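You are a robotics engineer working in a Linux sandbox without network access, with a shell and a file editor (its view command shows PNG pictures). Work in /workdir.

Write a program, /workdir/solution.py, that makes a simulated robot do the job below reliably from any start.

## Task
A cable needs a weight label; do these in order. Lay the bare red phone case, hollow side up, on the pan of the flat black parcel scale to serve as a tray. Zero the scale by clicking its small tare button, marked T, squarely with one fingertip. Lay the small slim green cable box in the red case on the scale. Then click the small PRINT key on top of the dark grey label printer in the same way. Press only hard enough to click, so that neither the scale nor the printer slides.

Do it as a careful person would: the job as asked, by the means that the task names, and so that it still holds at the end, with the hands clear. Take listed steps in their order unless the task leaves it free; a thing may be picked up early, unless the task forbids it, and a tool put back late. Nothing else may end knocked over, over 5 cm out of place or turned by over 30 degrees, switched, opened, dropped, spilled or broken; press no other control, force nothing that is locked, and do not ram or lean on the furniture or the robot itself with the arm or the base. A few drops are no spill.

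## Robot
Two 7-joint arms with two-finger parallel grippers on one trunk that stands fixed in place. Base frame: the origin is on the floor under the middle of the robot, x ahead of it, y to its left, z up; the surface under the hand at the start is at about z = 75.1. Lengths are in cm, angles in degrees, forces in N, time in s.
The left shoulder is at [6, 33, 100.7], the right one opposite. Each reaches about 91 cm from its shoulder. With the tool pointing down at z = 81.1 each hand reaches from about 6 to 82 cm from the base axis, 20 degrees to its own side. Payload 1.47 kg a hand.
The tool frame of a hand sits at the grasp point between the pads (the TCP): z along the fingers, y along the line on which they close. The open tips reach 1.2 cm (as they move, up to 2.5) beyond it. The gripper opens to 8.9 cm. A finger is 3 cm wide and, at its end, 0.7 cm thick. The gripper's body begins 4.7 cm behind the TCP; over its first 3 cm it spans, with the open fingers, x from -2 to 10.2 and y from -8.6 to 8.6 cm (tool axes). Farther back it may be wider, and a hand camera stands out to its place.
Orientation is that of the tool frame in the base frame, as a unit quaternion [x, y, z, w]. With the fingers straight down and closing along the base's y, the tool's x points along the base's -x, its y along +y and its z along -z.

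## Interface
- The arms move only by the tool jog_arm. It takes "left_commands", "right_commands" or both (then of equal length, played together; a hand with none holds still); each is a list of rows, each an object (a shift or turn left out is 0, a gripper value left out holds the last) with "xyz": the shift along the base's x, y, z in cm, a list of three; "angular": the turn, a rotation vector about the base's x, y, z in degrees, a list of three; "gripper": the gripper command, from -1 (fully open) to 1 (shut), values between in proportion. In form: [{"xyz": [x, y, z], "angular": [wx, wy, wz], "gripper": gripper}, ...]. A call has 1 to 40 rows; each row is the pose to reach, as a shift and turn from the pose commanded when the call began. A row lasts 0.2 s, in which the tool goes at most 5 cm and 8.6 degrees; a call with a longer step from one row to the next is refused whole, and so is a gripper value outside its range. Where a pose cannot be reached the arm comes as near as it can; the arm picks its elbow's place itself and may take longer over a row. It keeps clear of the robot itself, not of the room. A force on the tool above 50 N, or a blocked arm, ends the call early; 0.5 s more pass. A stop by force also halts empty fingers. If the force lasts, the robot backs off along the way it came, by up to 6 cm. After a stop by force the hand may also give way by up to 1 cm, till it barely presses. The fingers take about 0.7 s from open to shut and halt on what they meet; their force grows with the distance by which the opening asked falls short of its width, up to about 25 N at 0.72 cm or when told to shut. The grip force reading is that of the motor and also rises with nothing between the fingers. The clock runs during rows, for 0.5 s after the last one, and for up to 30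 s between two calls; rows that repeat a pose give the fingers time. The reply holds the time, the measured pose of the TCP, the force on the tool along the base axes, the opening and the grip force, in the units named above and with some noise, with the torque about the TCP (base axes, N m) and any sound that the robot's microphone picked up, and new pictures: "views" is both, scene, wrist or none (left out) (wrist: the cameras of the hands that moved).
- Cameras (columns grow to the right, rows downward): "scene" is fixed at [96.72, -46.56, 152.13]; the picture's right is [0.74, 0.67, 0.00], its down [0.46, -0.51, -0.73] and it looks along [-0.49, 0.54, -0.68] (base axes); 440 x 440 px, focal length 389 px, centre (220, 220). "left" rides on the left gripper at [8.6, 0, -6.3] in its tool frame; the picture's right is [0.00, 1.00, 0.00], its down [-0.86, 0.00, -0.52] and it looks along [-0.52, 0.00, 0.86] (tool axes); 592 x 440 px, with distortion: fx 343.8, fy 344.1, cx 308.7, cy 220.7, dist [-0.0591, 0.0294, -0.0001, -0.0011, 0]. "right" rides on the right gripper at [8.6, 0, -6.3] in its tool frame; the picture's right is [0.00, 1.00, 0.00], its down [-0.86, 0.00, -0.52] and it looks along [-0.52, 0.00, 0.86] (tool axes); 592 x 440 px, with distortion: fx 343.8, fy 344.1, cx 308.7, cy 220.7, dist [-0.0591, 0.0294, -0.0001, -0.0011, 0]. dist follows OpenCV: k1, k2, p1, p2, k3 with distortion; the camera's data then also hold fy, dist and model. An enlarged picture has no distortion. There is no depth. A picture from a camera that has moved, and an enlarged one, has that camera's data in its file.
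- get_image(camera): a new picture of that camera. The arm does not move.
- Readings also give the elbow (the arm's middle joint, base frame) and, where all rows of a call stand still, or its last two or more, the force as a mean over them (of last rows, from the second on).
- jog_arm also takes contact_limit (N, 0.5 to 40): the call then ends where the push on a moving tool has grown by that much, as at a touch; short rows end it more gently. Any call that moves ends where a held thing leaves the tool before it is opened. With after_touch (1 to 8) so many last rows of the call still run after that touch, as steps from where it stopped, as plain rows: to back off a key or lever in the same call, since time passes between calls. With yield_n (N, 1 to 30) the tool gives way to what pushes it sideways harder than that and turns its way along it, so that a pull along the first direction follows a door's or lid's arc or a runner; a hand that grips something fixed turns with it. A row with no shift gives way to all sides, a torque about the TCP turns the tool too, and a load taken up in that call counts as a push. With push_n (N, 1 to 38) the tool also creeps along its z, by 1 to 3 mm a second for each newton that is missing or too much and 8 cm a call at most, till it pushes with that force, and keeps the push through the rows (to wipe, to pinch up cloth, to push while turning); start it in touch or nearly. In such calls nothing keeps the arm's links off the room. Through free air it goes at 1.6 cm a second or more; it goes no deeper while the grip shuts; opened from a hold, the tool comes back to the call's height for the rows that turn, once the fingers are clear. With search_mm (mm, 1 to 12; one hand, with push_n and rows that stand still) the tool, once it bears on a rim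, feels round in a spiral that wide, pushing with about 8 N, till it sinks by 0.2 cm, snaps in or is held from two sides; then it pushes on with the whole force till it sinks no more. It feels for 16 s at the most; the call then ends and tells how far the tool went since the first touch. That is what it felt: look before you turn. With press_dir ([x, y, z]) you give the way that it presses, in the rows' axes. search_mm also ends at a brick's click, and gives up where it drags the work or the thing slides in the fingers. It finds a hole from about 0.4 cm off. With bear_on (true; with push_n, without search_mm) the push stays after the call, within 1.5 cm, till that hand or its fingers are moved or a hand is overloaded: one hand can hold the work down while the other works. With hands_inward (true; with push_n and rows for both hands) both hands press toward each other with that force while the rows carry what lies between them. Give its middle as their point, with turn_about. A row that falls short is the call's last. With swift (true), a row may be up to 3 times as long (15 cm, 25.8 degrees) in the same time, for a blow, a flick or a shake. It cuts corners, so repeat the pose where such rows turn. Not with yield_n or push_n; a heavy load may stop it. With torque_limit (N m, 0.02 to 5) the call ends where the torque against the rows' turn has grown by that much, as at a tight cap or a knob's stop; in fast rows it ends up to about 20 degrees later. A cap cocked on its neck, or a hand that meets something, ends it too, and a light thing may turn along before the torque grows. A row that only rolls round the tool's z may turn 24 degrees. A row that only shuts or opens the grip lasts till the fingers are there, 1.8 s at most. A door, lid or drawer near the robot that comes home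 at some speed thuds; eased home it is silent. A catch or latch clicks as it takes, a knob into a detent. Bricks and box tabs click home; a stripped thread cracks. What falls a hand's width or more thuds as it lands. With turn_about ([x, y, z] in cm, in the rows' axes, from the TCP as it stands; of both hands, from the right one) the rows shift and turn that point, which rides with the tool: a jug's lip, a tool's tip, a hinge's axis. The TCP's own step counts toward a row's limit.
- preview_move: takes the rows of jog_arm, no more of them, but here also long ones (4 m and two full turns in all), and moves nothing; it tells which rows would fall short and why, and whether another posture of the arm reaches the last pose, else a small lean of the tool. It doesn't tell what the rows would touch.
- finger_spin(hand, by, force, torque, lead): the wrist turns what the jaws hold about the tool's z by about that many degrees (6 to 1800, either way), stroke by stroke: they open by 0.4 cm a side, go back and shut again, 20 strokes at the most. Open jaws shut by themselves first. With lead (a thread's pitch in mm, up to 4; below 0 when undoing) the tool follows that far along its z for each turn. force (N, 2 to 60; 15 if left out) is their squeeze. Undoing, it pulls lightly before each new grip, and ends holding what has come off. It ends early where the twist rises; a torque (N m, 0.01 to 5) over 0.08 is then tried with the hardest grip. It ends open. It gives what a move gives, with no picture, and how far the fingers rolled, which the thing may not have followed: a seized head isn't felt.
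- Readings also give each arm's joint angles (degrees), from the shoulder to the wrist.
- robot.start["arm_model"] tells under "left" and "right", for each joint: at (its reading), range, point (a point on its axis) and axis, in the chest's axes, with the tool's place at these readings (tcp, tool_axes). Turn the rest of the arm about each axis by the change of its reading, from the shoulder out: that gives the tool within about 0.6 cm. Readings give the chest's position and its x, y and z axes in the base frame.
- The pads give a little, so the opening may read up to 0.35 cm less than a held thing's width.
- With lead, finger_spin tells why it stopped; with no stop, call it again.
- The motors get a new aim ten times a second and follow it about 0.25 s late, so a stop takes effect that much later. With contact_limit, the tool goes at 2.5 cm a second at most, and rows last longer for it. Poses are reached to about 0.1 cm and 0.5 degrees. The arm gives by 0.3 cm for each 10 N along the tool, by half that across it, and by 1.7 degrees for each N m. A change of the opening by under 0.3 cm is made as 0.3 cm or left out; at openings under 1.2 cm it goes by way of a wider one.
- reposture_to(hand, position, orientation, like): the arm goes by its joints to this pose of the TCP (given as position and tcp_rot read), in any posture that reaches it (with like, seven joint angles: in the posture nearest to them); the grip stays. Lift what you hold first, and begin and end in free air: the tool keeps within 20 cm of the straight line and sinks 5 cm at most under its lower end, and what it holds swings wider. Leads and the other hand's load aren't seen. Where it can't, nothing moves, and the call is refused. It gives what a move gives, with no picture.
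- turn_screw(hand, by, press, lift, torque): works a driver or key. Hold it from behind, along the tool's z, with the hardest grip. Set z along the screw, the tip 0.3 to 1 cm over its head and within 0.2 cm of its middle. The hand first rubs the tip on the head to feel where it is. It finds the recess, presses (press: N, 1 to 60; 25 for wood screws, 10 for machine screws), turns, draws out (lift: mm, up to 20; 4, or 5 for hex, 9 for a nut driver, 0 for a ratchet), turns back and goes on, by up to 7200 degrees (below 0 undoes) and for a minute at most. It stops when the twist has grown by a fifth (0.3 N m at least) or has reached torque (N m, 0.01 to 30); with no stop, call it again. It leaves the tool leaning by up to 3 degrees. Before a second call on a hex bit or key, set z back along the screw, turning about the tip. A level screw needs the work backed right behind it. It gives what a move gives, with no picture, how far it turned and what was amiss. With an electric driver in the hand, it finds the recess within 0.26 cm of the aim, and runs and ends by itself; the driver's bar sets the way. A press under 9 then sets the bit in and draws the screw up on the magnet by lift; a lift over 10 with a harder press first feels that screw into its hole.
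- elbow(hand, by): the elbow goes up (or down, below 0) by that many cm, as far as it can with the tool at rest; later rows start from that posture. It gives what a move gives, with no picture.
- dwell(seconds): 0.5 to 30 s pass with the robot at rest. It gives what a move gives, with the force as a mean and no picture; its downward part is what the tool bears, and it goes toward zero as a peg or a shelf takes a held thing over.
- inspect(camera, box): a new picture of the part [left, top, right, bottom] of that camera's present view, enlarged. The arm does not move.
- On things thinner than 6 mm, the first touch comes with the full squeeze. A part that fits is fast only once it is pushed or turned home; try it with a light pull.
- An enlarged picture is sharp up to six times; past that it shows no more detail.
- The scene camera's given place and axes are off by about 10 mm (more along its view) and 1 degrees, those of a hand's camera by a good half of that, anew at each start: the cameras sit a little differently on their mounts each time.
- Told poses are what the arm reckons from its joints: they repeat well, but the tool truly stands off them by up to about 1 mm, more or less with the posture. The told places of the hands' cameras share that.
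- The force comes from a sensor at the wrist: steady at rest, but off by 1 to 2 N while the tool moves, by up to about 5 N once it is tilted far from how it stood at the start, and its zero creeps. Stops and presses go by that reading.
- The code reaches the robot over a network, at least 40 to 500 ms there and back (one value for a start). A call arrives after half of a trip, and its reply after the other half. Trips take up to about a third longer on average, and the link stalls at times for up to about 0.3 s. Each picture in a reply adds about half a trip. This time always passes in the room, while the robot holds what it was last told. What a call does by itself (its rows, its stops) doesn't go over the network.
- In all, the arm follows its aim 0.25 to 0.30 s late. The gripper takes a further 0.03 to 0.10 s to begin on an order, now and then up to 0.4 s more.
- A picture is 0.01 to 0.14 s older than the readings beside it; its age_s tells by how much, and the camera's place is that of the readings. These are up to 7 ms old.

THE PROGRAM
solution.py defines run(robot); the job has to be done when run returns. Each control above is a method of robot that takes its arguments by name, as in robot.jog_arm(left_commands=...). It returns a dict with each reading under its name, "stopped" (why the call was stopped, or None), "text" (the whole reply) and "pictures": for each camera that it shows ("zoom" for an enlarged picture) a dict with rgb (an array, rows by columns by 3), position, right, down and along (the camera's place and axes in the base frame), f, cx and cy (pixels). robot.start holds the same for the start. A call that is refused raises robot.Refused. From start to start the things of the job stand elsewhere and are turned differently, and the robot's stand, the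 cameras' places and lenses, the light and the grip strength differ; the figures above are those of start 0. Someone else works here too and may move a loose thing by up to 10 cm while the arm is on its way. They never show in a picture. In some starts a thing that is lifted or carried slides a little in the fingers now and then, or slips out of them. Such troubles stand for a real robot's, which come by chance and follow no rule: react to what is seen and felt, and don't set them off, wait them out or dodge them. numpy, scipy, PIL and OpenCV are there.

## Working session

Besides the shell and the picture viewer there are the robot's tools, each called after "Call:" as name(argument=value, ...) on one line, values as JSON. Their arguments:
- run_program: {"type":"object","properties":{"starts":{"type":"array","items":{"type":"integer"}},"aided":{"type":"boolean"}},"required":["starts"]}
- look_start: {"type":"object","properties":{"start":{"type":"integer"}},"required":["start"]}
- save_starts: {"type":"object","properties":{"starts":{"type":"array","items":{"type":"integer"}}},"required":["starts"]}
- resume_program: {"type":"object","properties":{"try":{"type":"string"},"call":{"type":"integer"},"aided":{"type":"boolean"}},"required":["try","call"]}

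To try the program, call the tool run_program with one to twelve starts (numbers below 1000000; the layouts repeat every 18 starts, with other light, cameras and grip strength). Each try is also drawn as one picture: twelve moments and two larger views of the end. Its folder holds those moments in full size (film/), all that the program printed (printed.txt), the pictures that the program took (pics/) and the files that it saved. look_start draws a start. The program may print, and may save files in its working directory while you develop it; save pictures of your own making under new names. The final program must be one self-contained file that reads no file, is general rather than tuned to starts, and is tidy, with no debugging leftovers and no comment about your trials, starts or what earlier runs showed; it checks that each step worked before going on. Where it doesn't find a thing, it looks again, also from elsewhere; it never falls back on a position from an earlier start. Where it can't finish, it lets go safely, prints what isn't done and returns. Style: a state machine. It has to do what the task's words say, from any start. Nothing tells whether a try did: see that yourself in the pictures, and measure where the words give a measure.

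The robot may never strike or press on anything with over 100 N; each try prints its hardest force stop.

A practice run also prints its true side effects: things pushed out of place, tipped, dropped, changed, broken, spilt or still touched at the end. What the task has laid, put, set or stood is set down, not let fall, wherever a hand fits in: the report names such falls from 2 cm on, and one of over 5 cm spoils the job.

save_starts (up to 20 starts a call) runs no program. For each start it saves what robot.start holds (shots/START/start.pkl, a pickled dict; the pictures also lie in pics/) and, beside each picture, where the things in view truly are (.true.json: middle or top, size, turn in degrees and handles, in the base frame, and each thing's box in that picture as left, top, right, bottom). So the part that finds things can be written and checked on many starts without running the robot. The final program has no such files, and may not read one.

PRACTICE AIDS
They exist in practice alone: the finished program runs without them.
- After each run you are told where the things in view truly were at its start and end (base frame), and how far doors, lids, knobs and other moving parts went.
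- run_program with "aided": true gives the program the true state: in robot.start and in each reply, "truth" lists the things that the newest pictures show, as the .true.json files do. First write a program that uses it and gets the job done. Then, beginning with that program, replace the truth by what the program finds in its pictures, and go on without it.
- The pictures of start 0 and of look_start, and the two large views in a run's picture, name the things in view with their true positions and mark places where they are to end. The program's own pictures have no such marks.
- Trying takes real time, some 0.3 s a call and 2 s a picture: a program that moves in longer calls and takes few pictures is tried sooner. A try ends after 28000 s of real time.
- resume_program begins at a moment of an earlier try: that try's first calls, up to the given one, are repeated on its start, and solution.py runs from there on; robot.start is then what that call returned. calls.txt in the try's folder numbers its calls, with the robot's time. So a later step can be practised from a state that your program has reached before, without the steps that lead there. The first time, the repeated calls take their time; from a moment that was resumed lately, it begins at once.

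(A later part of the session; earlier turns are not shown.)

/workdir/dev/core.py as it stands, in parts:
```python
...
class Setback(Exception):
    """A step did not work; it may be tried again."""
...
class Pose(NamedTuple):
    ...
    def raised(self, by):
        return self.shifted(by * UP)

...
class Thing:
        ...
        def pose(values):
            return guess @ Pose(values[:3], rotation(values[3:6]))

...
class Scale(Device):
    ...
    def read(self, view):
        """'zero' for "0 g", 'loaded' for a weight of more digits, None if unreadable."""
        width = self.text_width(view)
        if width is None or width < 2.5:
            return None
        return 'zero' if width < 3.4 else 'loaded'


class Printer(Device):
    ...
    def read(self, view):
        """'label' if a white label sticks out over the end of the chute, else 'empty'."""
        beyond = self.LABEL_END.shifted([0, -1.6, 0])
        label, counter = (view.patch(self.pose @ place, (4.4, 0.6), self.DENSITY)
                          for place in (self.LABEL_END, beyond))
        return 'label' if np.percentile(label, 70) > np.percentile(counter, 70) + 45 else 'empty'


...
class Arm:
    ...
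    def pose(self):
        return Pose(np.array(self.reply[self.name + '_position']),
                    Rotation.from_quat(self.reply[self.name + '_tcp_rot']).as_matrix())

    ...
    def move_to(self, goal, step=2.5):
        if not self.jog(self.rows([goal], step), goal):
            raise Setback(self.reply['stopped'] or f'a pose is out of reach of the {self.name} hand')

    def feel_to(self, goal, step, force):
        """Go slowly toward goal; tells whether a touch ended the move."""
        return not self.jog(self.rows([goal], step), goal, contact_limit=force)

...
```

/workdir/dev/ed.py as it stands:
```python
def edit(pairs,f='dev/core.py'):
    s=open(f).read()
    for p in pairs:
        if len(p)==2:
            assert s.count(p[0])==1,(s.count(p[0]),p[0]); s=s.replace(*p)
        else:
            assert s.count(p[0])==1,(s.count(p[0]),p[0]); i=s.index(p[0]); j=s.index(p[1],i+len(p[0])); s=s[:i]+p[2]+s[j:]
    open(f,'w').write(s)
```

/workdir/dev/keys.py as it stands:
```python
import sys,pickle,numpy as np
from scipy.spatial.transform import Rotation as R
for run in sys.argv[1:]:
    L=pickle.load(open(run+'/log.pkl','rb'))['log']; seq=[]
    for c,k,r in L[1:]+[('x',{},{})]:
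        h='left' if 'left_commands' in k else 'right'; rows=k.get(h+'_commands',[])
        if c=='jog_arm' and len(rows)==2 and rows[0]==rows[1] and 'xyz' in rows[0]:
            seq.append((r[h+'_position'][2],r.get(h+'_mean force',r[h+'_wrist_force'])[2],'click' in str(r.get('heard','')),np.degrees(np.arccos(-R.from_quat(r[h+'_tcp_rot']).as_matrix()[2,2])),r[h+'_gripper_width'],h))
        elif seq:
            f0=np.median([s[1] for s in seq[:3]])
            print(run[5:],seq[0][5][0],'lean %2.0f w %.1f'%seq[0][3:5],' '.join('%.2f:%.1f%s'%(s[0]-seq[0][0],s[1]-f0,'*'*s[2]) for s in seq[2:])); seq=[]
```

Call:
run_program(starts=[2016,2019,2022,2024,2025,2030,2040,2042,2048,2033,2020,2029])

```text
start 2016: the program ran to its end; ended at 210 s after 124 calls; force stops 0; side effects: none; picture: runs/017_start2016/film.png
truly, at the start (base frame, cm): bare phone case middle [33.0, 12.7, 75.8], turned -147.0 degrees; parcel scale pan top [48.4, -11.5, 77.0], turned -96.0 degrees; parcel scale tare button middle [37.4, -15.8, 77.1], slid to -0.0 (shut 0.0, open 0.2); cable box middle [47.2, 13.3, 76.1], turned -18.0 degrees; red phone case top [33.0, 12.7, 75.4], turned -147.0 degrees; print key middle [88.8, 0.3, 83.5], slid to -0.0 (shut 0.0, open 0.2); parcel scale middle [46.6, -11.3, 76.1], turned -96.0 degrees; screen glass middle [59.1, -25.8, 76.2], turned -96.0 degrees; empty yellow-topped sleeve middle [64.7, 16.3, 75.4]; customer phone middle [59.1, -25.8, 75.7], turned -96.0 degrees; bare phone case middle [63.7, 29.0, 75.8], turned -92.0 degrees; packed phone case middle [63.6, 3.4, 75.8], turned -96.0 degrees; sponge middle [56.6, -38.6, 76.8]; bare phone case middle [64.7, 38.5, 75.8], turned -98.0 degrees
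truly, at the end (base frame, cm): bare phone case middle [48.3, -11.4, 77.6], turned 175.0 degrees; parcel scale pan top [48.4, -11.5, 77.0], turned -96.0 degrees; parcel scale tare button middle [37.4, -15.8, 77.1], slid to -0.0 (shut 0.0, open 0.2); cable box middle [48.3, -11.3, 78.1], turned -5.0 degrees; red phone case top [48.3, -11.4, 77.2], turned 175.0 degrees; print key middle [88.8, 0.3, 83.5], slid to -0.0 (shut 0.0, open 0.2)
truly, parts that move: parcel scale tare button slides from 0 (shut) to 2 (open) mm: -0 at the start, -0 to 2 on the way, -0 at the end; print key slides from 0 (shut) to 2 (open) mm: -0 at the start, -0 to 1.5 on the way, -0 at the end; curing lamp start key slides from 0 (shut) to 2 (open) mm: -0 at the start, -0 to -0 on the way, -0 at the end; curing lamp drawer slides from 0 (shut) to 175 (open) mm: 0 at the start, 0 to 0 on the way, 0 at the end; label printer lid turns from 0 (shut) to 105 (open) degrees: -0 at the start, -0 to -0 on the way, -0 at the end; sealer time dial turns from -45 (shut) to 45 (open) degrees: -45 at the start, -45 to -45 on the way, -45 at the end; sealer arm turns from -20 (shut) to 0 (open) degrees: -20 at the start, -20 to -20 on the way, -20 at the end
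Done: the cable is weighed and its label printed.

start 2019: the program ran to its end; ended at 197 s after 116 calls; force stops 0; side effects: none; picture: runs/017_start2019/film.png
truly, at the start (base frame, cm): bare phone case middle [38.3, 9.6, 76.5], turned -151.0 degrees; parcel scale pan top [44.9, -10.3, 77.7], turned -92.0 degrees; parcel scale tare button middle [34.3, -15.4, 77.8], slid to -0.0 (shut 0.0, open 0.2); cable box middle [40.1, 26.3, 76.8], turned -25.0 degrees; red phone case top [38.3, 9.6, 76.1], turned -151.0 degrees; print key middle [84.5, 4.2, 84.2], slid to -0.0 (shut 0.0, open 0.2); parcel scale middle [43.1, -10.2, 76.8], turned -92.0 degrees; bare phone case middle [57.4, 31.2, 76.5], turned -88.0 degrees; empty yellow-topped sleeve middle [59.3, 18.6, 76.1]; packed phone case middle [59.1, 5.6, 76.5], turned -92.0 degrees; screen glass middle [56.6, -23.8, 76.9], turned -92.0 degrees; customer phone middle [56.6, -23.8, 76.4], turned -92.0 degrees; bare phone case middle [57.8, 40.7, 76.5], turned -94.0 degrees; sponge middle [55.0, -36.8, 77.5]
truly, at the end (base frame, cm): bare phone case middle [45.0, -10.2, 78.3], turned 178.0 degrees; parcel scale pan top [44.9, -10.3, 77.7], turned -92.0 degrees; parcel scale tare button middle [34.3, -15.4, 77.8], slid to -0.0 (shut 0.0, open 0.2); cable box middle [44.9, -10.5, 78.8], turned -3.0 degrees; red phone case top [45.0, -10.2, 77.9], turned 178.0 degrees; print key middle [84.5, 4.2, 84.2], slid to -0.0 (shut 0.0, open 0.2)
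truly, parts that move: parcel scale tare button slides from 0 (shut) to 2 (open) mm: -0 at the start, -0 to 2 on the way, -0 at the end; print key slides from 0 (shut) to 2 (open) mm: -0 at the start, -0 to 1.5 on the way, -0 at the end; curing lamp start key slides from 0 (shut) to 2 (open) mm: -0 at the start, -0 to -0 on the way, -0 at the end; curing lamp drawer slides from 0 (shut) to 175 (open) mm: 0 at the start, 0 to 0 on the way, 0 at the end; label printer lid turns from 0 (shut) to 105 (open) degrees: -0 at the start, -0 to -0 on the way, -0 at the end; sealer arm turns from -20 (shut) to 0 (open) degrees: -20 at the start, -20 to -20 on the way, -20 at the end; sealer time dial turns from -45 (shut) to 45 (open) degrees: -45 at the start, -45 to -45 on the way, -45 at the end
Done: the cable is weighed and its label printed.

start 2022: the program ran to its end; ended at 202 s after 124 calls; force stops 0; side effects: none; picture: runs/017_start2022/film.png
truly, at the start (base frame, cm): bare phone case middle [29.2, -9.5, 75.5], turned 1.0 degrees; parcel scale pan top [49.8, -16.7, 76.7], turned -84.0 degrees; parcel scale tare button middle [40.0, -23.3, 76.8], slid to -0.0 (shut 0.0, open 0.2); cable box middle [39.3, 20.4, 75.8], turned 10.0 degrees; red phone case top [29.2, -9.5, 75.1], turned 1.0 degrees; print key middle [86.8, 3.3, 83.2], slid to -0.0 (shut 0.0, open 0.2); parcel scale middle [48.0, -16.9, 75.8], turned -84.0 degrees; screen glass middle [63.2, -28.4, 75.9], turned -84.0 degrees; customer phone middle [63.2, -28.4, 75.4], turned -84.0 degrees; packed phone case middle [61.5, 1.0, 75.5], turned -84.0 degrees; sponge middle [63.5, -41.5, 76.5]; empty yellow-topped sleeve middle [59.9, 13.9, 75.1]; bare phone case middle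 [56.2, 26.1, 75.5], turned -80.0 degrees
truly, at the end (base frame, cm): bare phone case middle [50.0, -16.7, 77.3], turned 6.0 degrees; parcel scale pan top [49.8, -16.7, 76.7], turned -84.0 degrees; parcel scale tare button middle [40.0, -23.3, 76.8], slid to -0.0 (shut 0.0, open 0.2); cable box middle [50.0, -16.6, 77.8], turned 6.0 degrees; red phone case top [50.0, -16.7, 76.9], turned 6.0 degrees; print key middle [86.8, 3.3, 83.2], slid to -0.0 (shut 0.0, open 0.2); desk charger middle [60.6, 56.7, 76.7], turned -84.0 degrees
truly, parts that move: parcel scale tare button slides from 0 (shut) to 2 (open) mm: -0 at the start, -0 to 2 on the way, -0 at the end; print key slides from 0 (shut) to 2 (open) mm: -0 at the start, -0 to 1.5 on the way, -0 at the end; curing lamp start key slides from 0 (shut) to 2 (open) mm: -0 at the start, -0 to -0 on the way, -0 at the end; curing lamp drawer slides from 0 (shut) to 175 (open) mm: 0 at the start, 0 to 0 on the way, 0 at the end; label printer lid turns from 0 (shut) to 105 (open) degrees: -0 at the start, -0 to -0 on the way, -0 at the end; sealer time dial turns from -45 (shut) to 45 (open) degrees: -45 at the start, -45 to -45 on the way, -45 at the end; sealer arm turns from -20 (shut) to 0 (open) degrees: -20 at the start, -20 to -20 on the way, -20 at the end
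TAKE_BOX: the cable box is not where it was
Done: the cable is weighed and its label printed.

start 2024: the program ran to its end; ended at 205 s after 127 calls; force stops 0; side effects: none; picture: runs/017_start2024/film.png
truly, at the start (base frame, cm): bare phone case middle [26.0, 2.2, 75.6], turned -178.0 degrees; parcel scale pan top [44.1, -13.6, 76.8], turned -93.0 degrees; parcel scale tare button middle [33.4, -18.6, 76.9], slid to -0.0 (shut 0.0, open 0.2); cable box middle [30.6, 37.6, 75.9], turned -46.0 degrees; red phone case top [26.0, 2.2, 75.2], turned -178.0 degrees; print key middle [83.7, 0.6, 83.3], slid to -0.0 (shut 0.0, open 0.2); bare phone case middle [56.9, 27.8, 75.6], turned -89.0 degrees; parcel scale middle [42.3, -13.5, 75.9], turned -93.0 degrees; empty yellow-topped sleeve middle [58.7, 15.2, 75.2]; screen glass middle [55.6, -27.2, 76.0], turned -93.0 degrees; bare phone case middle [57.3, 37.3, 75.6], turned -95.0 degrees; customer phone middle [55.6, -27.2, 75.5], turned -93.0 degrees; packed phone case middle [58.3, 2.2, 75.6], turned -93.0 degrees; sponge middle [54.0, -40.1, 76.6]; sealer time dial middle [68.6, 39.2, 78.4], turned to -45.0 degrees (shut -45.0, open 45.0)
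truly, at the end (base frame, cm): bare phone case middle [44.0, -13.0, 77.4], turned 177.0 degrees; parcel scale pan top [44.1, -13.6, 76.8], turned -93.0 degrees; parcel scale tare button middle [33.4, -18.6, 76.9], slid to -0.0 (shut 0.0, open 0.2); cable box middle [44.1, -13.1, 77.9], turned 178.0 degrees; red phone case top [44.0, -13.0, 77.0], turned 177.0 degrees; print key middle [83.7, 0.6, 83.3], slid to -0.0 (shut 0.0, open 0.2); sponge middle [54.0, -40.1, 76.6]
truly, parts that move: parcel scale tare button slides from 0 (shut) to 2 (open) mm: -0 at the start, -0 to 2 on the way, -0 at the end; print key slides from 0 (shut) to 2 (open) mm: -0 at the start, -0 to 1.5 on the way, -0 at the end; sealer time dial turns from -45 (shut) to 45 (open) degrees: -45 at the start, -45 to -45 on the way, -45 at the end; curing lamp start key slides from 0 (shut) to 2 (open) mm: -0 at the start, -0 to -0 on the way, -0 at the end; curing lamp drawer slides from 0 (shut) to 175 (open) mm: 0 at the start, 0 to 0 on the way, 0 at the end; label printer lid turns from 0 (shut) to 105 (open) degrees: -0 at the start, -0 to -0 on the way, -0 at the end; sealer arm turns from -20 (shut) to 0 (open) degrees: -20 at the start, -20 to -20 on the way, -20 at the end
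TAKE_CASE: the red case is not where it was
Done: the cable is weighed and its label printed.

start 2025: the program ran to its end; ended at 216 s after 129 calls; force stops 0; side effects: none; picture: runs/017_start2025/film.png
truly, at the start (base frame, cm): bare phone case middle [39.7, 1.8, 74.7], turned -120.0 degrees; parcel scale pan top [48.2, -21.7, 76.0], turned -97.0 degrees; parcel scale tare button middle [37.2, -26.0, 76.1], slid to -0.0 (shut 0.0, open 0.2); cable box middle [47.3, 24.4, 75.1], turned -162.0 degrees; red phone case top [39.7, 1.8, 74.4], turned -120.0 degrees; print key middle [88.7, -10.1, 82.4], slid to -0.0 (shut 0.0, open 0.2); parcel scale middle [46.4, -21.5, 75.1], turned -97.0 degrees; bare phone case middle [63.7, 18.8, 74.7], turned -93.0 degrees; empty yellow-topped sleeve middle [64.7, 6.1, 74.3]; packed phone case middle [63.5, -6.9, 74.8], turned -97.0 degrees; screen glass middle [58.8, -36.0, 75.2], turned -97.0 degrees; bare phone case middle [64.8, 28.2, 74.7], turned -99.0 degrees; customer phone middle [58.8, -36.0, 74.6], turned -97.0 degrees; sponge middle [56.3, -48.8, 75.8]; sealer time dial middle [76.2, 29.4, 77.6], turned to -45.0 degrees (shut -45.0, open 45.0)
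truly, at the end (base frame, cm): bare phone case middle [48.1, -21.5, 76.5], turned 174.0 degrees; parcel scale pan top [48.2, -21.7, 76.0], turned -97.0 degrees; parcel scale tare button middle [37.2, -26.0, 76.1], slid to -0.0 (shut 0.0, open 0.2); cable box middle [48.1, -21.6, 77.1], turned 174.0 degrees; red phone case top [48.1, -21.5, 76.2], turned 174.0 degrees; print key middle [88.7, -10.1, 82.4], slid to -0.0 (shut 0.0, open 0.2); sponge middle [56.3, -48.8, 75.8]
truly, parts that move: parcel scale tare button slides from 0 (shut) to 2 (open) mm: -0 at the start, -0 to 2 on the way, -0 at the end; print key slides from 0 (shut) to 2 (open) mm: -0 at the start, -0 to 1.5 on the way, -0 at the end; sealer time dial turns from -45 (shut) to 45 (open) degrees: -45 at the start, -45 to -45 on the way, -45 at the end; curing lamp start key slides from 0 (shut) to 2 (open) mm: -0 at the start, -0 to -0 on the way, -0 at the end; label printer lid turns from 0 (shut) to 105 (open) degrees: -0 at the start, -0 to -0 on the way, -0 at the end; curing lamp drawer slides from 0 (shut) to 175 (open) mm: 0 at the start, 0 to 0 on the way, 0 at the end; sealer arm turns from -20 (shut) to 0 (open) degrees: -20 at the start, -20 to -20 on the way, -20 at the end
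TAKE_CASE: the red case is not where it was
Done: the cable is weighed and its label printed.

start 2030: the program ran to its end; ended at 203 s after 136 calls; force stops 0; side effects: none; picture: runs/017_start2030/film.png
truly, at the start (base frame, cm): bare phone case middle [34.4, -5.3, 74.7], turned 172.0 degrees; parcel scale pan top [46.8, -23.7, 76.0], turned -89.0 degrees; parcel scale tare button middle [36.6, -29.4, 76.1], slid to -0.0 (shut 0.0, open 0.2); cable box middle [23.6, 15.0, 75.1], turned -3.0 degrees; red phone case top [34.4, -5.3, 74.4], turned 172.0 degrees; print key middle [85.4, -6.7, 82.4], slid to -0.0 (shut 0.0, open 0.2); parcel scale middle [45.0, -23.8, 75.1], turned -89.0 degrees; bare phone case middle [56.7, 18.5, 74.7], turned -85.0 degrees; empty yellow-topped sleeve middle [59.4, 6.0, 74.3]; screen glass middle [59.3, -36.5, 75.2], turned -89.0 degrees; customer phone middle [59.3, -36.5, 74.7], turned -89.0 degrees; packed phone case middle [59.9, -6.9, 74.8], turned -89.0 degrees; bare phone case middle [56.5, 28.0, 74.7], turned -91.0 degrees
truly, at the end (base frame, cm): bare phone case middle [46.8, -23.5, 76.5], turned -179.0 degrees; parcel scale pan top [46.8, -23.7, 76.0], turned -89.0 degrees; parcel scale tare button middle [36.6, -29.4, 76.1], slid to -0.0 (shut 0.0, open 0.2); cable box middle [46.8, -23.4, 77.1], turned 1.0 degrees; red phone case top [46.8, -23.5, 76.2], turned -179.0 degrees; print key middle [85.4, -6.7, 82.4], slid to -0.0 (shut 0.0, open 0.2); sponge middle [58.6, -49.5, 75.8]
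truly, parts that move: parcel scale tare button slides from 0 (shut) to 2 (open) mm: -0 at the start, -0 to 2 on the way, -0 at the end; print key slides from 0 (shut) to 2 (open) mm: -0 at the start, -0 to 1.5 on the way, -0 at the end; curing lamp start key slides from 0 (shut) to 2 (open) mm: -0 at the start, -0 to -0 on the way, -0 at the end; label printer lid turns from 0 (shut) to 105 (open) degrees: -0 at the start, -0 to -0 on the way, -0 at the end; curing lamp drawer slides from 0 (shut) to 175 (open) mm: 0 at the start, 0 to 0 on the way, 0 at the end; sealer arm turns from -20 (shut) to 0 (open) degrees: -20 at the start, -20 to -20 on the way, -20 at the end; sealer time dial turns from -45 (shut) to 45 (open) degrees: -45 at the start, -45 to -45 on the way, -45 at the end
TAKE_CASE: the red case is not where it was
LAY_BOX: stopped in row 10 (right hand): the held thing left the tool; the commanded pose is now the measured one
Done: the cable is weighed and its label printed.

start 2040: the program ran to its end; ended at 181 s after 112 calls; force stops 0; side effects: none; picture: runs/017_start2040/film.png
truly, at the start (base frame, cm): bare phone case middle [29.2, -9.5, 74.6], turned 1.0 degrees; parcel scale pan top [49.8, -16.7, 75.9], turned -84.0 degrees; parcel scale tare button middle [40.0, -23.3, 76.0], slid to -0.0 (shut 0.0, open 0.2); cable box middle [39.3, 20.4, 75.0], turned 10.0 degrees; red phone case top [29.2, -9.5, 74.3], turned 1.0 degrees; print key middle [86.8, 3.3, 82.3], slid to -0.0 (shut 0.0, open 0.2); parcel scale middle [48.0, -16.9, 75.0], turned -84.0 degrees; packed phone case middle [61.5, 1.0, 74.7], turned -84.0 degrees; empty yellow-topped sleeve middle [59.9, 13.9, 74.2]; bare phone case middle [56.2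, 26.1, 74.6], turned -80.0 degrees; screen glass middle [63.2, -28.4, 75.1], turned -84.0 degrees; customer phone middle [63.2, -28.4, 74.5], turned -84.0 degrees
truly, at the end (base frame, cm): bare phone case middle [49.7, -16.4, 76.4], turned 6.0 degrees; parcel scale pan top [49.8, -16.7, 75.9], turned -84.0 degrees; parcel scale tare button middle [40.0, -23.3, 76.0], slid to -0.0 (shut 0.0, open 0.2); cable box middle [49.7, -16.6, 77.0], turned 6.0 degrees; red phone case top [49.7, -16.4, 76.1], turned 6.0 degrees; print key middle [86.8, 3.3, 82.3], slid to -0.0 (shut 0.0, open 0.2)
truly, parts that move: parcel scale tare button slides from 0 (shut) to 2 (open) mm: -0 at the start, -0 to 2 on the way, -0 at the end; print key slides from 0 (shut) to 2 (open) mm: -0 at the start, -0 to 1.5 on the way, -0 at the end; curing lamp start key slides from 0 (shut) to 2 (open) mm: -0 at the start, -0 to -0 on the way, -0 at the end; curing lamp drawer slides from 0 (shut) to 175 (open) mm: 0 at the start, 0 to 0 on the way, 0 at the end; label printer lid turns from 0 (shut) to 105 (open) degrees: -0 at the start, -0 to -0 on the way, -0 at the end; sealer time dial turns from -45 (shut) to 45 (open) degrees: -45 at the start, -45 to -45 on the way, -45 at the end; sealer arm turns from -20 (shut) to 0 (open) degrees: -20 at the start, -20 to -20 on the way, -20 at the end
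Done: the cable is weighed and its label printed.

start 2042: the program ran to its end; ended at 244 s after 119 calls; force stops 0; side effects: none; picture: runs/017_start2042/film.png
truly, at the start (base frame, cm): bare phone case middle [26.0, 2.2, 75.9], turned -178.0 degrees; parcel scale pan top [44.1, -13.6, 77.2], turned -93.0 degrees; parcel scale tare button middle [33.4, -18.6, 77.3], slid to -0.0 (shut 0.0, open 0.2); cable box middle [30.6, 37.6, 76.3], turned -46.0 degrees; red phone case top [26.0, 2.2, 75.6], turned -178.0 degrees; print key middle [83.7, 0.6, 83.6], slid to -0.0 (shut 0.0, open 0.2); parcel scale middle [42.3, -13.5, 76.3], turned -93.0 degrees; bare phone case middle [56.9, 27.8, 75.9], turned -89.0 degrees; empty yellow-topped sleeve middle [58.7, 15.2, 75.5]; bare phone case middle [57.3, 37.3, 75.9], turned -95.0 degrees; packed phone case middle [58.3, 2.2, 76.0], turned -93.0 degrees; screen glass middle [55.6, -27.2, 76.4], turned -93.0 degrees; customer phone middle [55.6, -27.2, 75.8], turned -93.0 degrees; sealer time dial middle [68.6, 39.2, 78.8], turned to -45.0 degrees (shut -45.0, open 45.0)
truly, at the end (base frame, cm): bare phone case middle [43.9, -13.5, 77.7], turned 177.0 degrees; parcel scale pan top [44.1, -13.6, 77.2], turned -93.0 degrees; parcel scale tare button middle [33.4, -18.6, 77.3], slid to -0.0 (shut 0.0, open 0.2); cable box middle [44.0, -13.6, 78.3], turned 177.0 degrees; red phone case top [43.9, -13.5, 77.4], turned 177.0 degrees; print key middle [83.7, 0.6, 83.6], slid to -0.0 (shut 0.0, open 0.2); sponge middle [54.0, -40.1, 77.0]
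truly, parts that move: parcel scale tare button slides from 0 (shut) to 2 (open) mm: -0 at the start, -0 to 2 on the way, -0 at the end; print key slides from 0 (shut) to 2 (open) mm: -0 at the start, -0 to 1.5 on the way, -0 at the end; sealer time dial turns from -45 (shut) to 45 (open) degrees: -45 at the start, -45 to -45 on the way, -45 at the end; curing lamp start key slides from 0 (shut) to 2 (open) mm: -0 at the start, -0 to -0 on the way, -0 at the end; curing lamp drawer slides from 0 (shut) to 175 (open) mm: 0 at the start, 0 to 0 on the way, 0 at the end; label printer lid turns from 0 (shut) to 105 (open) degrees: -0 at the start, -0 to -0 on the way, -0 at the end; sealer arm turns from -20 (shut) to 0 (open) degrees: -20 at the start, -20 to -20 on the way, -20 at the end
Done: the cable is weighed and its label printed.

start 2048: the program ran to its end; ended at 178 s after 114 calls; force stops 0; side effects: none; picture: runs/017_start2048/film.png
truly, at the start (base frame, cm): bare phone case middle [34.4, -5.3, 76.0], turned 172.0 degrees; parcel scale pan top [46.8, -23.7, 77.3], turned -89.0 degrees; parcel scale tare button middle [36.6, -29.4, 77.4], slid to -0.0 (shut 0.0, open 0.2); cable box middle [23.6, 15.0, 76.4], turned -3.0 degrees; red phone case top [34.4, -5.3, 75.7], turned 172.0 degrees; print key middle [85.4, -6.7, 83.7], slid to -0.0 (shut 0.0, open 0.2); parcel scale middle [45.0, -23.8, 76.4], turned -89.0 degrees; bare phone case middle [56.7, 18.5, 76.0], turned -85.0 degrees; empty yellow-topped sleeve middle [59.4, 6.0, 75.6]; screen glass middle [59.3, -36.5, 76.5], turned -89.0 degrees; customer phone middle [59.3, -36.5, 75.9], turned -89.0 degrees; packed phone case middle [59.9, -6.9, 76.1], turned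 -89.0 degrees; bare phone case middle [56.5, 28.0, 76.0], turned -91.0 degrees
truly, at the end (base frame, cm): bare phone case middle [46.8, -23.5, 77.8], turned -179.0 degrees; parcel scale pan top [46.8, -23.7, 77.3], turned -89.0 degrees; parcel scale tare button middle [36.6, -29.4, 77.4], slid to -0.0 (shut 0.0, open 0.2); cable box middle [46.8, -23.5, 78.4], turned 1.0 degrees; red phone case top [46.8, -23.5, 77.5], turned -179.0 degrees; print key middle [85.4, -6.7, 83.7], slid to -0.0 (shut 0.0, open 0.2); sponge middle [58.6, -49.5, 77.1]
truly, parts that move: parcel scale tare button slides from 0 (shut) to 2 (open) mm: -0 at the start, -0 to 2 on the way, -0 at the end; print key slides from 0 (shut) to 2 (open) mm: -0 at the start, -0 to 1.5 on the way, -0 at the end; sealer time dial turns from -45 (shut) to 45 (open) degrees: -45 at the start, -45 to -45 on the way, -45 at the end; curing lamp start key slides from 0 (shut) to 2 (open) mm: -0 at the start, -0 to -0 on the way, -0 at the end; label printer lid turns from 0 (shut) to 105 (open) degrees: -0 at the start, -0 to -0 on the way, -0 at the end; curing lamp drawer slides from 0 (shut) to 175 (open) mm: 0 at the start, 0 to 0 on the way, 0 at the end; sealer arm turns from -20 (shut) to 0 (open) degrees: -20 at the start, -20 to -20 on the way, -20 at the end
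TAKE_CASE: the red case is not where it was
Done: the cable is weighed and its label printed.

start 2033: the program ran to its end; ended at 190 s after 118 calls; force stops 0; side effects: none; picture: runs/017_start2033/film.png
truly, at the start (base frame, cm): bare phone case middle [37.7, 9.2, 76.0], turned -173.0 degrees; parcel scale pan top [45.8, -11.4, 77.2], turned -89.0 degrees; parcel scale tare button middle [35.5, -17.1, 77.3], slid to -0.0 (shut 0.0, open 0.2); cable box middle [27.7, 22.0, 76.3], turned -161.0 degrees; red phone case top [37.7, 9.2, 75.6], turned -173.0 degrees; print key middle [84.4, 5.5, 83.7], slid to -0.0 (shut 0.0, open 0.2); parcel scale middle [44.0, -11.4, 76.3], turned -89.0 degrees; screen glass middle [58.2, -24.2, 76.4], turned -89.0 degrees; customer phone middle [58.2, -24.2, 75.9], turned -89.0 degrees; sponge middle [57.4, -37.2, 77.1]; empty yellow-topped sleeve middle [58.4, 18.3, 75.6]; packed phone case middle [59.0, 5.3, 76.0], turned -89.0 degrees; bare phone case middle [55.8, 30.8, 76.0], turned -85.0 degrees
truly, at the end (base frame, cm): bare phone case middle [45.7, -11.0, 77.8], turned -178.0 degrees; parcel scale pan top [45.8, -11.4, 77.2], turned -89.0 degrees; parcel scale tare button middle [35.5, -17.1, 77.3], slid to -0.0 (shut 0.0, open 0.2); cable box middle [45.7, -11.1, 78.3], turned -178.0 degrees; red phone case top [45.7, -11.0, 77.4], turned -178.0 degrees; print key middle [84.4, 5.5, 83.7], slid to -0.0 (shut 0.0, open 0.2)
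truly, parts that move: parcel scale tare button slides from 0 (shut) to 2 (open) mm: -0 at the start, -0 to 2 on the way, -0 at the end; print key slides from 0 (shut) to 2 (open) mm: -0 at the start, -0 to 1.5 on the way, -0 at the end; curing lamp start key slides from 0 (shut) to 2 (open) mm: -0 at the start, -0 to -0 on the way, -0 at the end; curing lamp drawer slides from 0 (shut) to 175 (open) mm: 0 at the start, 0 to 0 on the way, 0 at the end; label printer lid turns from 0 (shut) to 105 (open) degrees: -0 at the start, -0 to -0 on the way, -0 at the end; sealer arm turns from -20 (shut) to 0 (open) degrees: -20 at the start, -20 to -20 on the way, -20 at the end; sealer time dial turns from -45 (shut) to 45 (open) degrees: -45 at the start, -45 to -45 on the way, -45 at the end
Done: the cable is weighed and its label printed.

start 2020: the program ran to its end; ended at 177 s after 114 calls; force stops 0; side effects: none; picture: runs/017_start2020/film.png
truly, at the start (base frame, cm): bare phone case middle [27.4, 15.9, 74.8], turned -17.0 degrees; parcel scale pan top [46.9, -3.2, 76.0], turned -86.0 degrees; parcel scale tare button middle [36.9, -9.4, 76.1], slid to -0.0 (shut 0.0, open 0.2); cable box middle [27.1, 32.1, 75.1], turned -14.0 degrees; red phone case top [27.4, 15.9, 74.4], turned -17.0 degrees; print key middle [84.5, 15.7, 82.4], slid to -0.0 (shut 0.0, open 0.2); bare phone case middle [54.6, 39.4, 74.8], turned -82.0 degrees; empty yellow-topped sleeve middle [57.9, 27.1, 74.3]; bare phone case middle [53.9, 48.9, 74.8], turned -88.0 degrees; parcel scale middle [45.1, -3.3, 75.1], turned -86.0 degrees; packed phone case middle [59.1, 14.2, 74.8], turned -86.0 degrees; screen glass middle [59.9, -15.3, 75.2], turned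 -86.0 degrees; customer phone middle [59.9, -15.3, 74.7], turned -86.0 degrees
truly, at the end (base frame, cm): bare phone case middle [46.7, -3.0, 76.6], turned 4.0 degrees; parcel scale pan top [46.9, -3.2, 76.0], turned -86.0 degrees; parcel scale tare button middle [36.9, -9.4, 76.1], slid to -0.0 (shut 0.0, open 0.2); cable box middle [46.8, -3.0, 77.1], turned 4.0 degrees; red phone case top [46.7, -3.0, 76.2], turned 4.0 degrees; print key middle [84.5, 15.7, 82.4], slid to -0.0 (shut 0.0, open 0.2); bare phone case middle [53.9, 48.9, 74.8], turned -88.0 degrees
truly, parts that move: parcel scale tare button slides from 0 (shut) to 2 (open) mm: -0 at the start, -0 to 2 on the way, -0 at the end; print key slides from 0 (shut) to 2 (open) mm: -0 at the start, -0 to 1.5 on the way, -0 at the end; curing lamp start key slides from 0 (shut) to 2 (open) mm: -0 at the start, -0 to -0 on the way, -0 at the end; curing lamp drawer slides from 0 (shut) to 175 (open) mm: 0 at the start, 0 to 0 on the way, 0 at the end; label printer lid turns from 0 (shut) to 105 (open) degrees: -0 at the start, -0 to -0 on the way, -0 at the end; sealer arm turns from -20 (shut) to 0 (open) degrees: -20 at the start, -20 to -20 on the way, -20 at the end; sealer time dial turns from -45 (shut) to 45 (open) degrees: -45 at the start, -45 to -45 on the way, -45 at the end
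Done: the cable is weighed and its label printed.

start 2029: the program ran to its end; ended at 185 s after 123 calls; force stops 0; side effects: none; picture: runs/017_start2029/film.png
truly, at the start (base frame, cm): bare phone case middle [36.8, 14.2, 76.3], turned 37.0 degrees; parcel scale pan top [45.9, -7.2, 77.5], turned -88.0 degrees; parcel scale tare button middle [35.8, -13.1, 77.6], slid to -0.0 (shut 0.0, open 0.2); cable box middle [28.3, 48.1, 76.6], turned 58.0 degrees; red phone case top [36.8, 14.2, 75.9], turned 37.0 degrees; print key middle [84.1, 10.7, 83.9], slid to -0.0 (shut 0.0, open 0.2); parcel scale middle [44.1, -7.2, 76.6], turned -88.0 degrees; bare phone case middle [54.4, 44.7, 76.3], turned -90.0 degrees; sealer time dial middle [65.5, 47.7, 79.1], turned to -45.0 degrees (shut -45.0, open 45.0); bare phone case middle [54.8, 35.2, 76.3], turned -84.0 degrees; sealer arm middle [81.2, 48.4, 90.9], turned to -20.0 degrees (shut -20.0, open 0.0); empty yellow-topped sleeve middle [57.8, 22.9, 75.8]; packed phone case middle [58.7, 9.9, 76.3], turned -88.0 degrees; desk charger middle [61.0, 65.5, 77.5], turned -88.0 degrees; screen glass middle [58.7, -19.6, 76.7], turned -88.0 degrees; customer phone middle [58.7, -19.6, 76.2], turned -88.0 degrees
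truly, at the end (base frame, cm): bare phone case middle [45.9, -7.0, 78.1], turned 2.0 degrees; parcel scale pan top [45.9, -7.2, 77.5], turned -88.0 degrees; parcel scale tare button middle [35.8, -13.1, 77.6], slid to -0.0 (shut 0.0, open 0.2); cable box middle [45.9, -7.1, 78.6], turned 3.0 degrees; red phone case top [45.9, -7.0, 77.7], turned 2.0 degrees; print key middle [84.1, 10.7, 83.9], slid to -0.0 (shut 0.0, open 0.2); bare phone case middle [54.4, 44.7, 76.3], turned -90.0 degrees; desk charger middle [61.0, 65.5, 77.5], turned -88.0 degrees
truly, parts that move: parcel scale tare button slides from 0 (shut) to 2 (open) mm: -0 at the start, -0 to 2 on the way, -0 at the end; print key slides from 0 (shut) to 2 (open) mm: -0 at the start, -0 to 1.5 on the way, -0 at the end; sealer time dial turns from -45 (shut) to 45 (open) degrees: -45 at the start, -45 to -45 on the way, -45 at the end; sealer arm turns from -20 (shut) to 0 (open) degrees: -20 at the start, -20 to -20 on the way, -20 at the end; curing lamp start key slides from 0 (shut) to 2 (open) mm: -0 at the start, -0 to -0 on the way, -0 at the end; curing lamp drawer slides from 0 (shut) to 175 (open) mm: 0 at the start, 0 to 0 on the way, 0 at the end; label printer lid turns from 0 (shut) to 105 (open) degrees: -0 at the start, -0 to -0 on the way, -0 at the end
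TAKE_CASE: the red case is not where it was
Done: the cable is weighed and its label printed.
```

```bash
cd /workdir && cat > dev/e.py <<'E'
import sys; sys.path.insert(0,'dev')
from ed import edit
edit([
('''        arm.move_to(pose.raised(0.6), 0.6)
''','''        if arm.feel_to(pose.raised(0.6), 0.3, 5.0):
            raise Setback(f'a finger met something above the key of the {device.name}')
'''),
('''return      # shows from afar every time, so only glare can hide it from here''','''return      # found again and again from farther off, so glare hides it from here'''),
])
E
python3 dev/e.py; grep -h "GRIP" runs/017_*/trace.txt | sed 's/room.*//' | sort | uniq -c; grep -h " read " runs/017_*/trace.txt | sort | uniq -c; python3 dev/keys.py runs/017_* | awk '{print $1,$2,$4,$6,$(NF-1),$NF}' | paste - -; grep -h "SETBACK\|STATE\|find cable" runs/017_start2030/trace.txt | tail -22 | cut -c1-120; python3 dev/clear.py runs/017_* | tail -14 | cut -c1-160
```

```text
     14  GRIP cable box Grip(tips=(0.0, 0, 0.5), width=3.0, opening=4.6) 
     17  GRIP red case Grip(tips=(0.0, 0, 0.25), width=8.0, opening=8.88) 
     12  read printer empty
     12  read printer label
     24  read scale loaded
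     12  read scale zero
017_start2016 r 0 8.9 -0.72:1.6* -0.89:3.2	017_start2016 r 36 8.9 -0.76:2.9* -0.80:4.8
017_start2019 l 0 8.9 w 8.9	017_start2019 r 0 8.9 -0.71:2.8* -0.81:4.4
017_start2019 l 20 8.9 -0.64:3.6* -0.76:5.4	017_start2020 l 0 8.9 -0.66:2.1* -0.84:3.7
017_start2020 l 10 8.9 -0.73:1.7* -0.83:3.6	017_start2022 r 0 8.9 -0.91:3.5* -1.06:5.5
017_start2022 l 28 8.0 -0.52:3.7* -0.56:5.3	017_start2024 r 0 8.9 -0.69:2.5* -0.87:3.9
017_start2024 l 20 8.9 -0.78:1.8* -0.92:3.4	017_start2025 r 0 8.9 -0.73:2.6* -0.90:4.6
017_start2025 r 24 8.9 -0.63:1.8* -0.71:4.3	017_start2029 l 0 8.9 -0.70:1.9* -0.82:4.6
017_start2029 l 14 8.8 -0.66:3.6* -0.78:4.5	017_start2030 r 0 8.9 -0.66:2.3* -0.82:4.0
017_start2030 r 18 8.9 -0.71:3.5* -0.82:4.9	017_start2033 r 0 8.9 -0.67:2.7* -0.83:5.0
017_start2033 l 18 8.9 -0.73:3.0* -0.81:4.6	017_start2040 l 0 8.9 w 8.9
017_start2040 r 0 8.9 -0.66:2.5* -0.80:3.6	017_start2040 l 26 8.0 -0.65:2.3* -0.74:3.9
017_start2042 r 0 8.9 -0.65:2.8* -0.82:5.0	017_start2042 l 20 8.8 -0.72:2.8* -0.80:4.8
017_start2048 r 0 8.9 -0.73:1.7* -0.92:3.8	017_start2048 r 18 8.8 -0.76:2.3* -0.82:4.4
 find cable box [23.72 14.94 74.07] yaw 86.7 tilt 0.3 (9.8, 3.0, 1.8) ov 0.99 vis 1.00
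 find cable box [23.75 14.9  74.08] yaw 86.7 tilt 0.3 (9.8, 3.0, 1.8) ov 0.99 vis 1.00
 find cable box [23.72 14.88 74.02] yaw 86.7 tilt 0.7 (9.8, 3.0, 1.8) ov 0.99 vis 1.00
 find cable box [23.73 14.87 74.04] yaw 86.7 tilt 0.5 (9.8, 3.0, 1.8) ov 0.99 vis 1.00
STATE TAKE_BOX -> LAY_BOX
 find cable box [23.74 14.81 77.91] yaw 86.3 tilt 1.0 (9.8, 3.0, 1.8) ov 0.99 vis 0.83
SETBACK lay_box stopped in row 10 (right hand): the held thing left the tool; the commanded pose is now the measured one
 find cable box [33.09 -0.73 74.08] yaw 88.3 tilt 1.0 (9.8, 3.0, 1.8) ov 0.99 vis 1.00
STATE CHECK_BOX -> TAKE_BOX
 find cable box [33.07 -0.74 74.03] yaw 88.5 tilt 0.3 (9.8, 3.0, 1.8) ov 0.99 vis 1.00
 find cable box [33.15 -0.8  73.95] yaw 88.4 tilt 0.8 (9.8, 3.0, 1.8) ov 0.98 vis 1.00
 find cable box [33.15 -0.84 73.95] yaw 88.5 tilt 1.0 (9.8, 3.0, 1.8) ov 0.98 vis 1.00
 find cable box [33.16 -0.82 74.02] yaw 88.4 tilt 0.4 (9.8, 3.0, 1.8) ov 0.98 vis 1.00
STATE TAKE_BOX -> LAY_BOX
 find cable box [33.18 -0.91 78.  ] yaw 87.9 tilt 0.8 (9.8, 3.0, 1.8) ov 0.99 vis 0.82
 find cable box [ 46.83 -23.76  77.67] yaw 90.8 tilt 1.3 (9.8, 3.0, 1.8) ov 0.99 vis 0.85
STATE LAY_BOX -> CHECK_BOX
 find cable box [ 46.82 -23.51  76.01] yaw 90.9 tilt 0.4 (9.8, 3.0, 1.8) ov 0.98 vis 1.00
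STATE CHECK_BOX -> CHECK_PRINT
STATE CHECK_PRINT -> PRESS_PRINT
STATE PRESS_PRINT -> CHECK_PRINT
STATE CHECK_PRINT -> DONE
handle [76.  32.8 96.9] above counter 21.72524548582976 in key frame [-35.1 -15.4  13.3]
runs/017_start2016 handle clearance 4.0 101 | lowest 10.7 46 | printer row 5.2 105
runs/017_start2019 handle clearance 12.3 116 | lowest 10.6 89 | printer row 8.8 113
runs/017_start2020 handle clearance 13.4 114 | lowest 10.0 50 | printer row 9.7 111
runs/017_start2022 handle clearance 6.6 104 | lowest 10.7 45 | printer row 7.2 106
runs/017_start2024 handle clearance 13.3 127 | lowest 10.7 54 | printer row 8.9 110
runs/017_start2025 handle clearance 18.8 110 | lowest 10.6 35 | printer row 7.9 113
runs/017_start2029 handle clearance 11.8 123 | lowest 10.0 58 | printer row 9.3 120
runs/017_start2030 handle clearance 13.9 20 | lowest 10.6 87 | printer row 9.0 133
runs/017_start2033 handle clearance 12.4 118 | lowest 10.6 92 | printer row 9.0 101
runs/017_start2040 handle clearance 12.3 67 | lowest 10.7 46 | printer row 7.7 94
runs/017_start2042 handle clearance 12.9 119 | lowest 10.7 46 | printer row 8.8 116
runs/017_start2048 handle clearance 13.0 20 | lowest 10.7 90 | printer row 9.2 97
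```

View /workdir/runs/017_start2030/film.png

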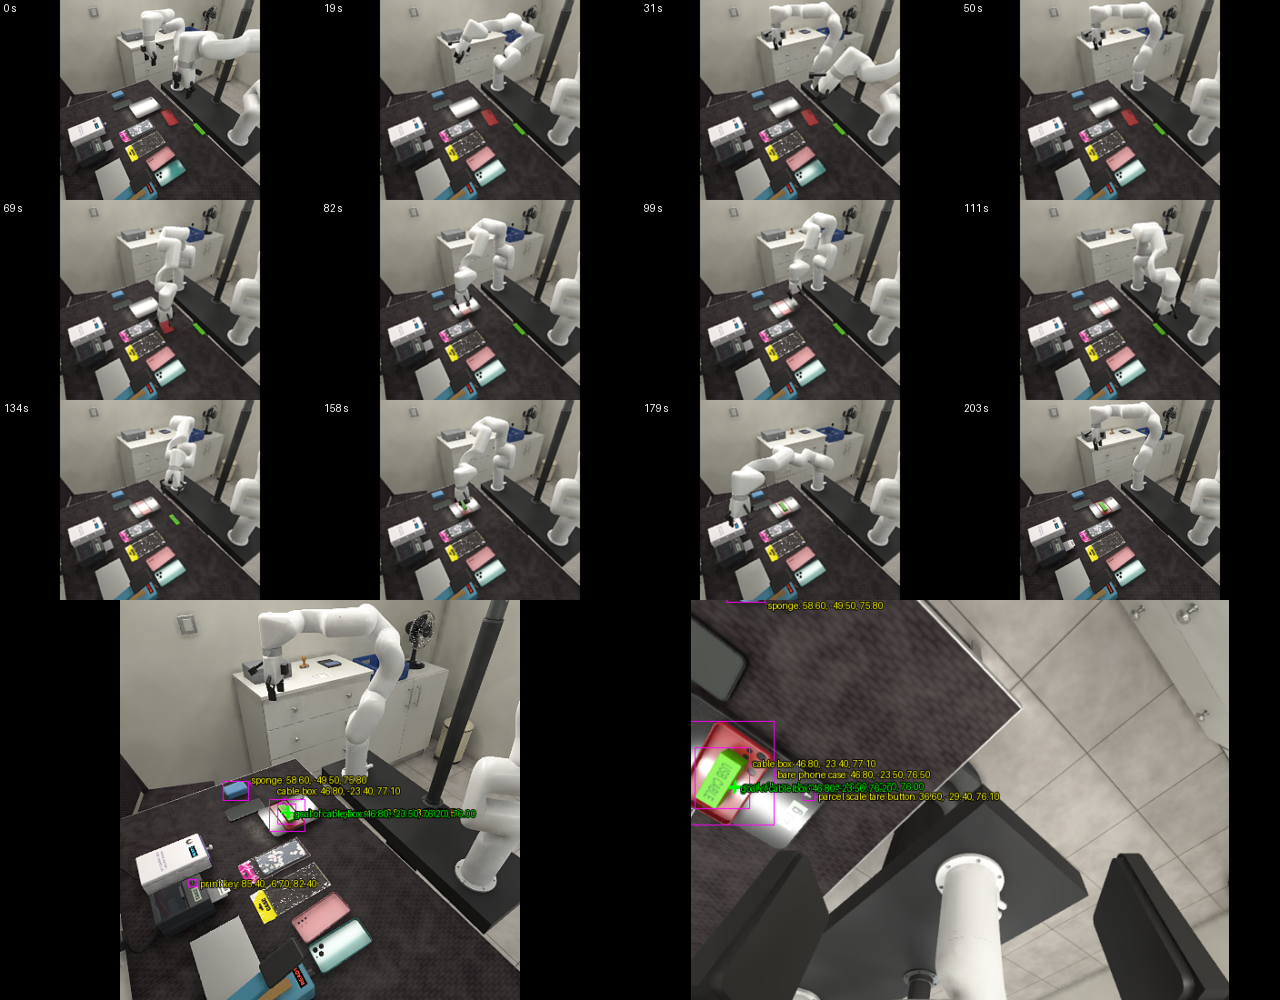

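```bash
cd /workdir && cp dev/core.py solution.py && python3 - <<'E'
import ast,re
s=open('solution.py').read(); t=ast.parse(s)
names=set()
for n in ast.walk(t):
    if isinstance(n,(ast.FunctionDef,ast.ClassDef)): names.add(n.name)
    if isinstance(n,ast.Name) and isinstance(n.ctx,ast.Store): names.add(n.id)
    if isinstance(n,ast.Attribute) and isinstance(n.ctx,ast.Store): names.add(n.attr)
    if isinstance(n,ast.alias): names.add(n.asname or n.name)
print('used once:',[n for n in names if len(re.findall(r'\b'+n+r'\b',s))<2])
print('max line',max(map(len,s.splitlines())),'lines',len(s.splitlines()))
print([l.strip() for l in s.splitlines() if re.search(r'truth|open\(|pickle|trial|debug|\bstarts?\b.*#|#.*\b(start|run)s?\b|print\(',l)])
E
```

```text
used once: ['press_tare', 'lay_box', 'check_print', 'put_box_back', 'take_case', 'check_tare', 'survey', 'check_case', 'check_box', '__matmul__', 'lay_case', 'take_box', 'press_print']
max line 110 lines 1082
["print(f'{state.name}: {trouble}')", "print('Not done: ' + '; '.join(left) if left else 'Done: the cable is weighed and its label printed.')", 'def press_print(self):', 'def check_print(self):', "print(f'no click from the {device.name} at {force - free:.1f} N')"]
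```

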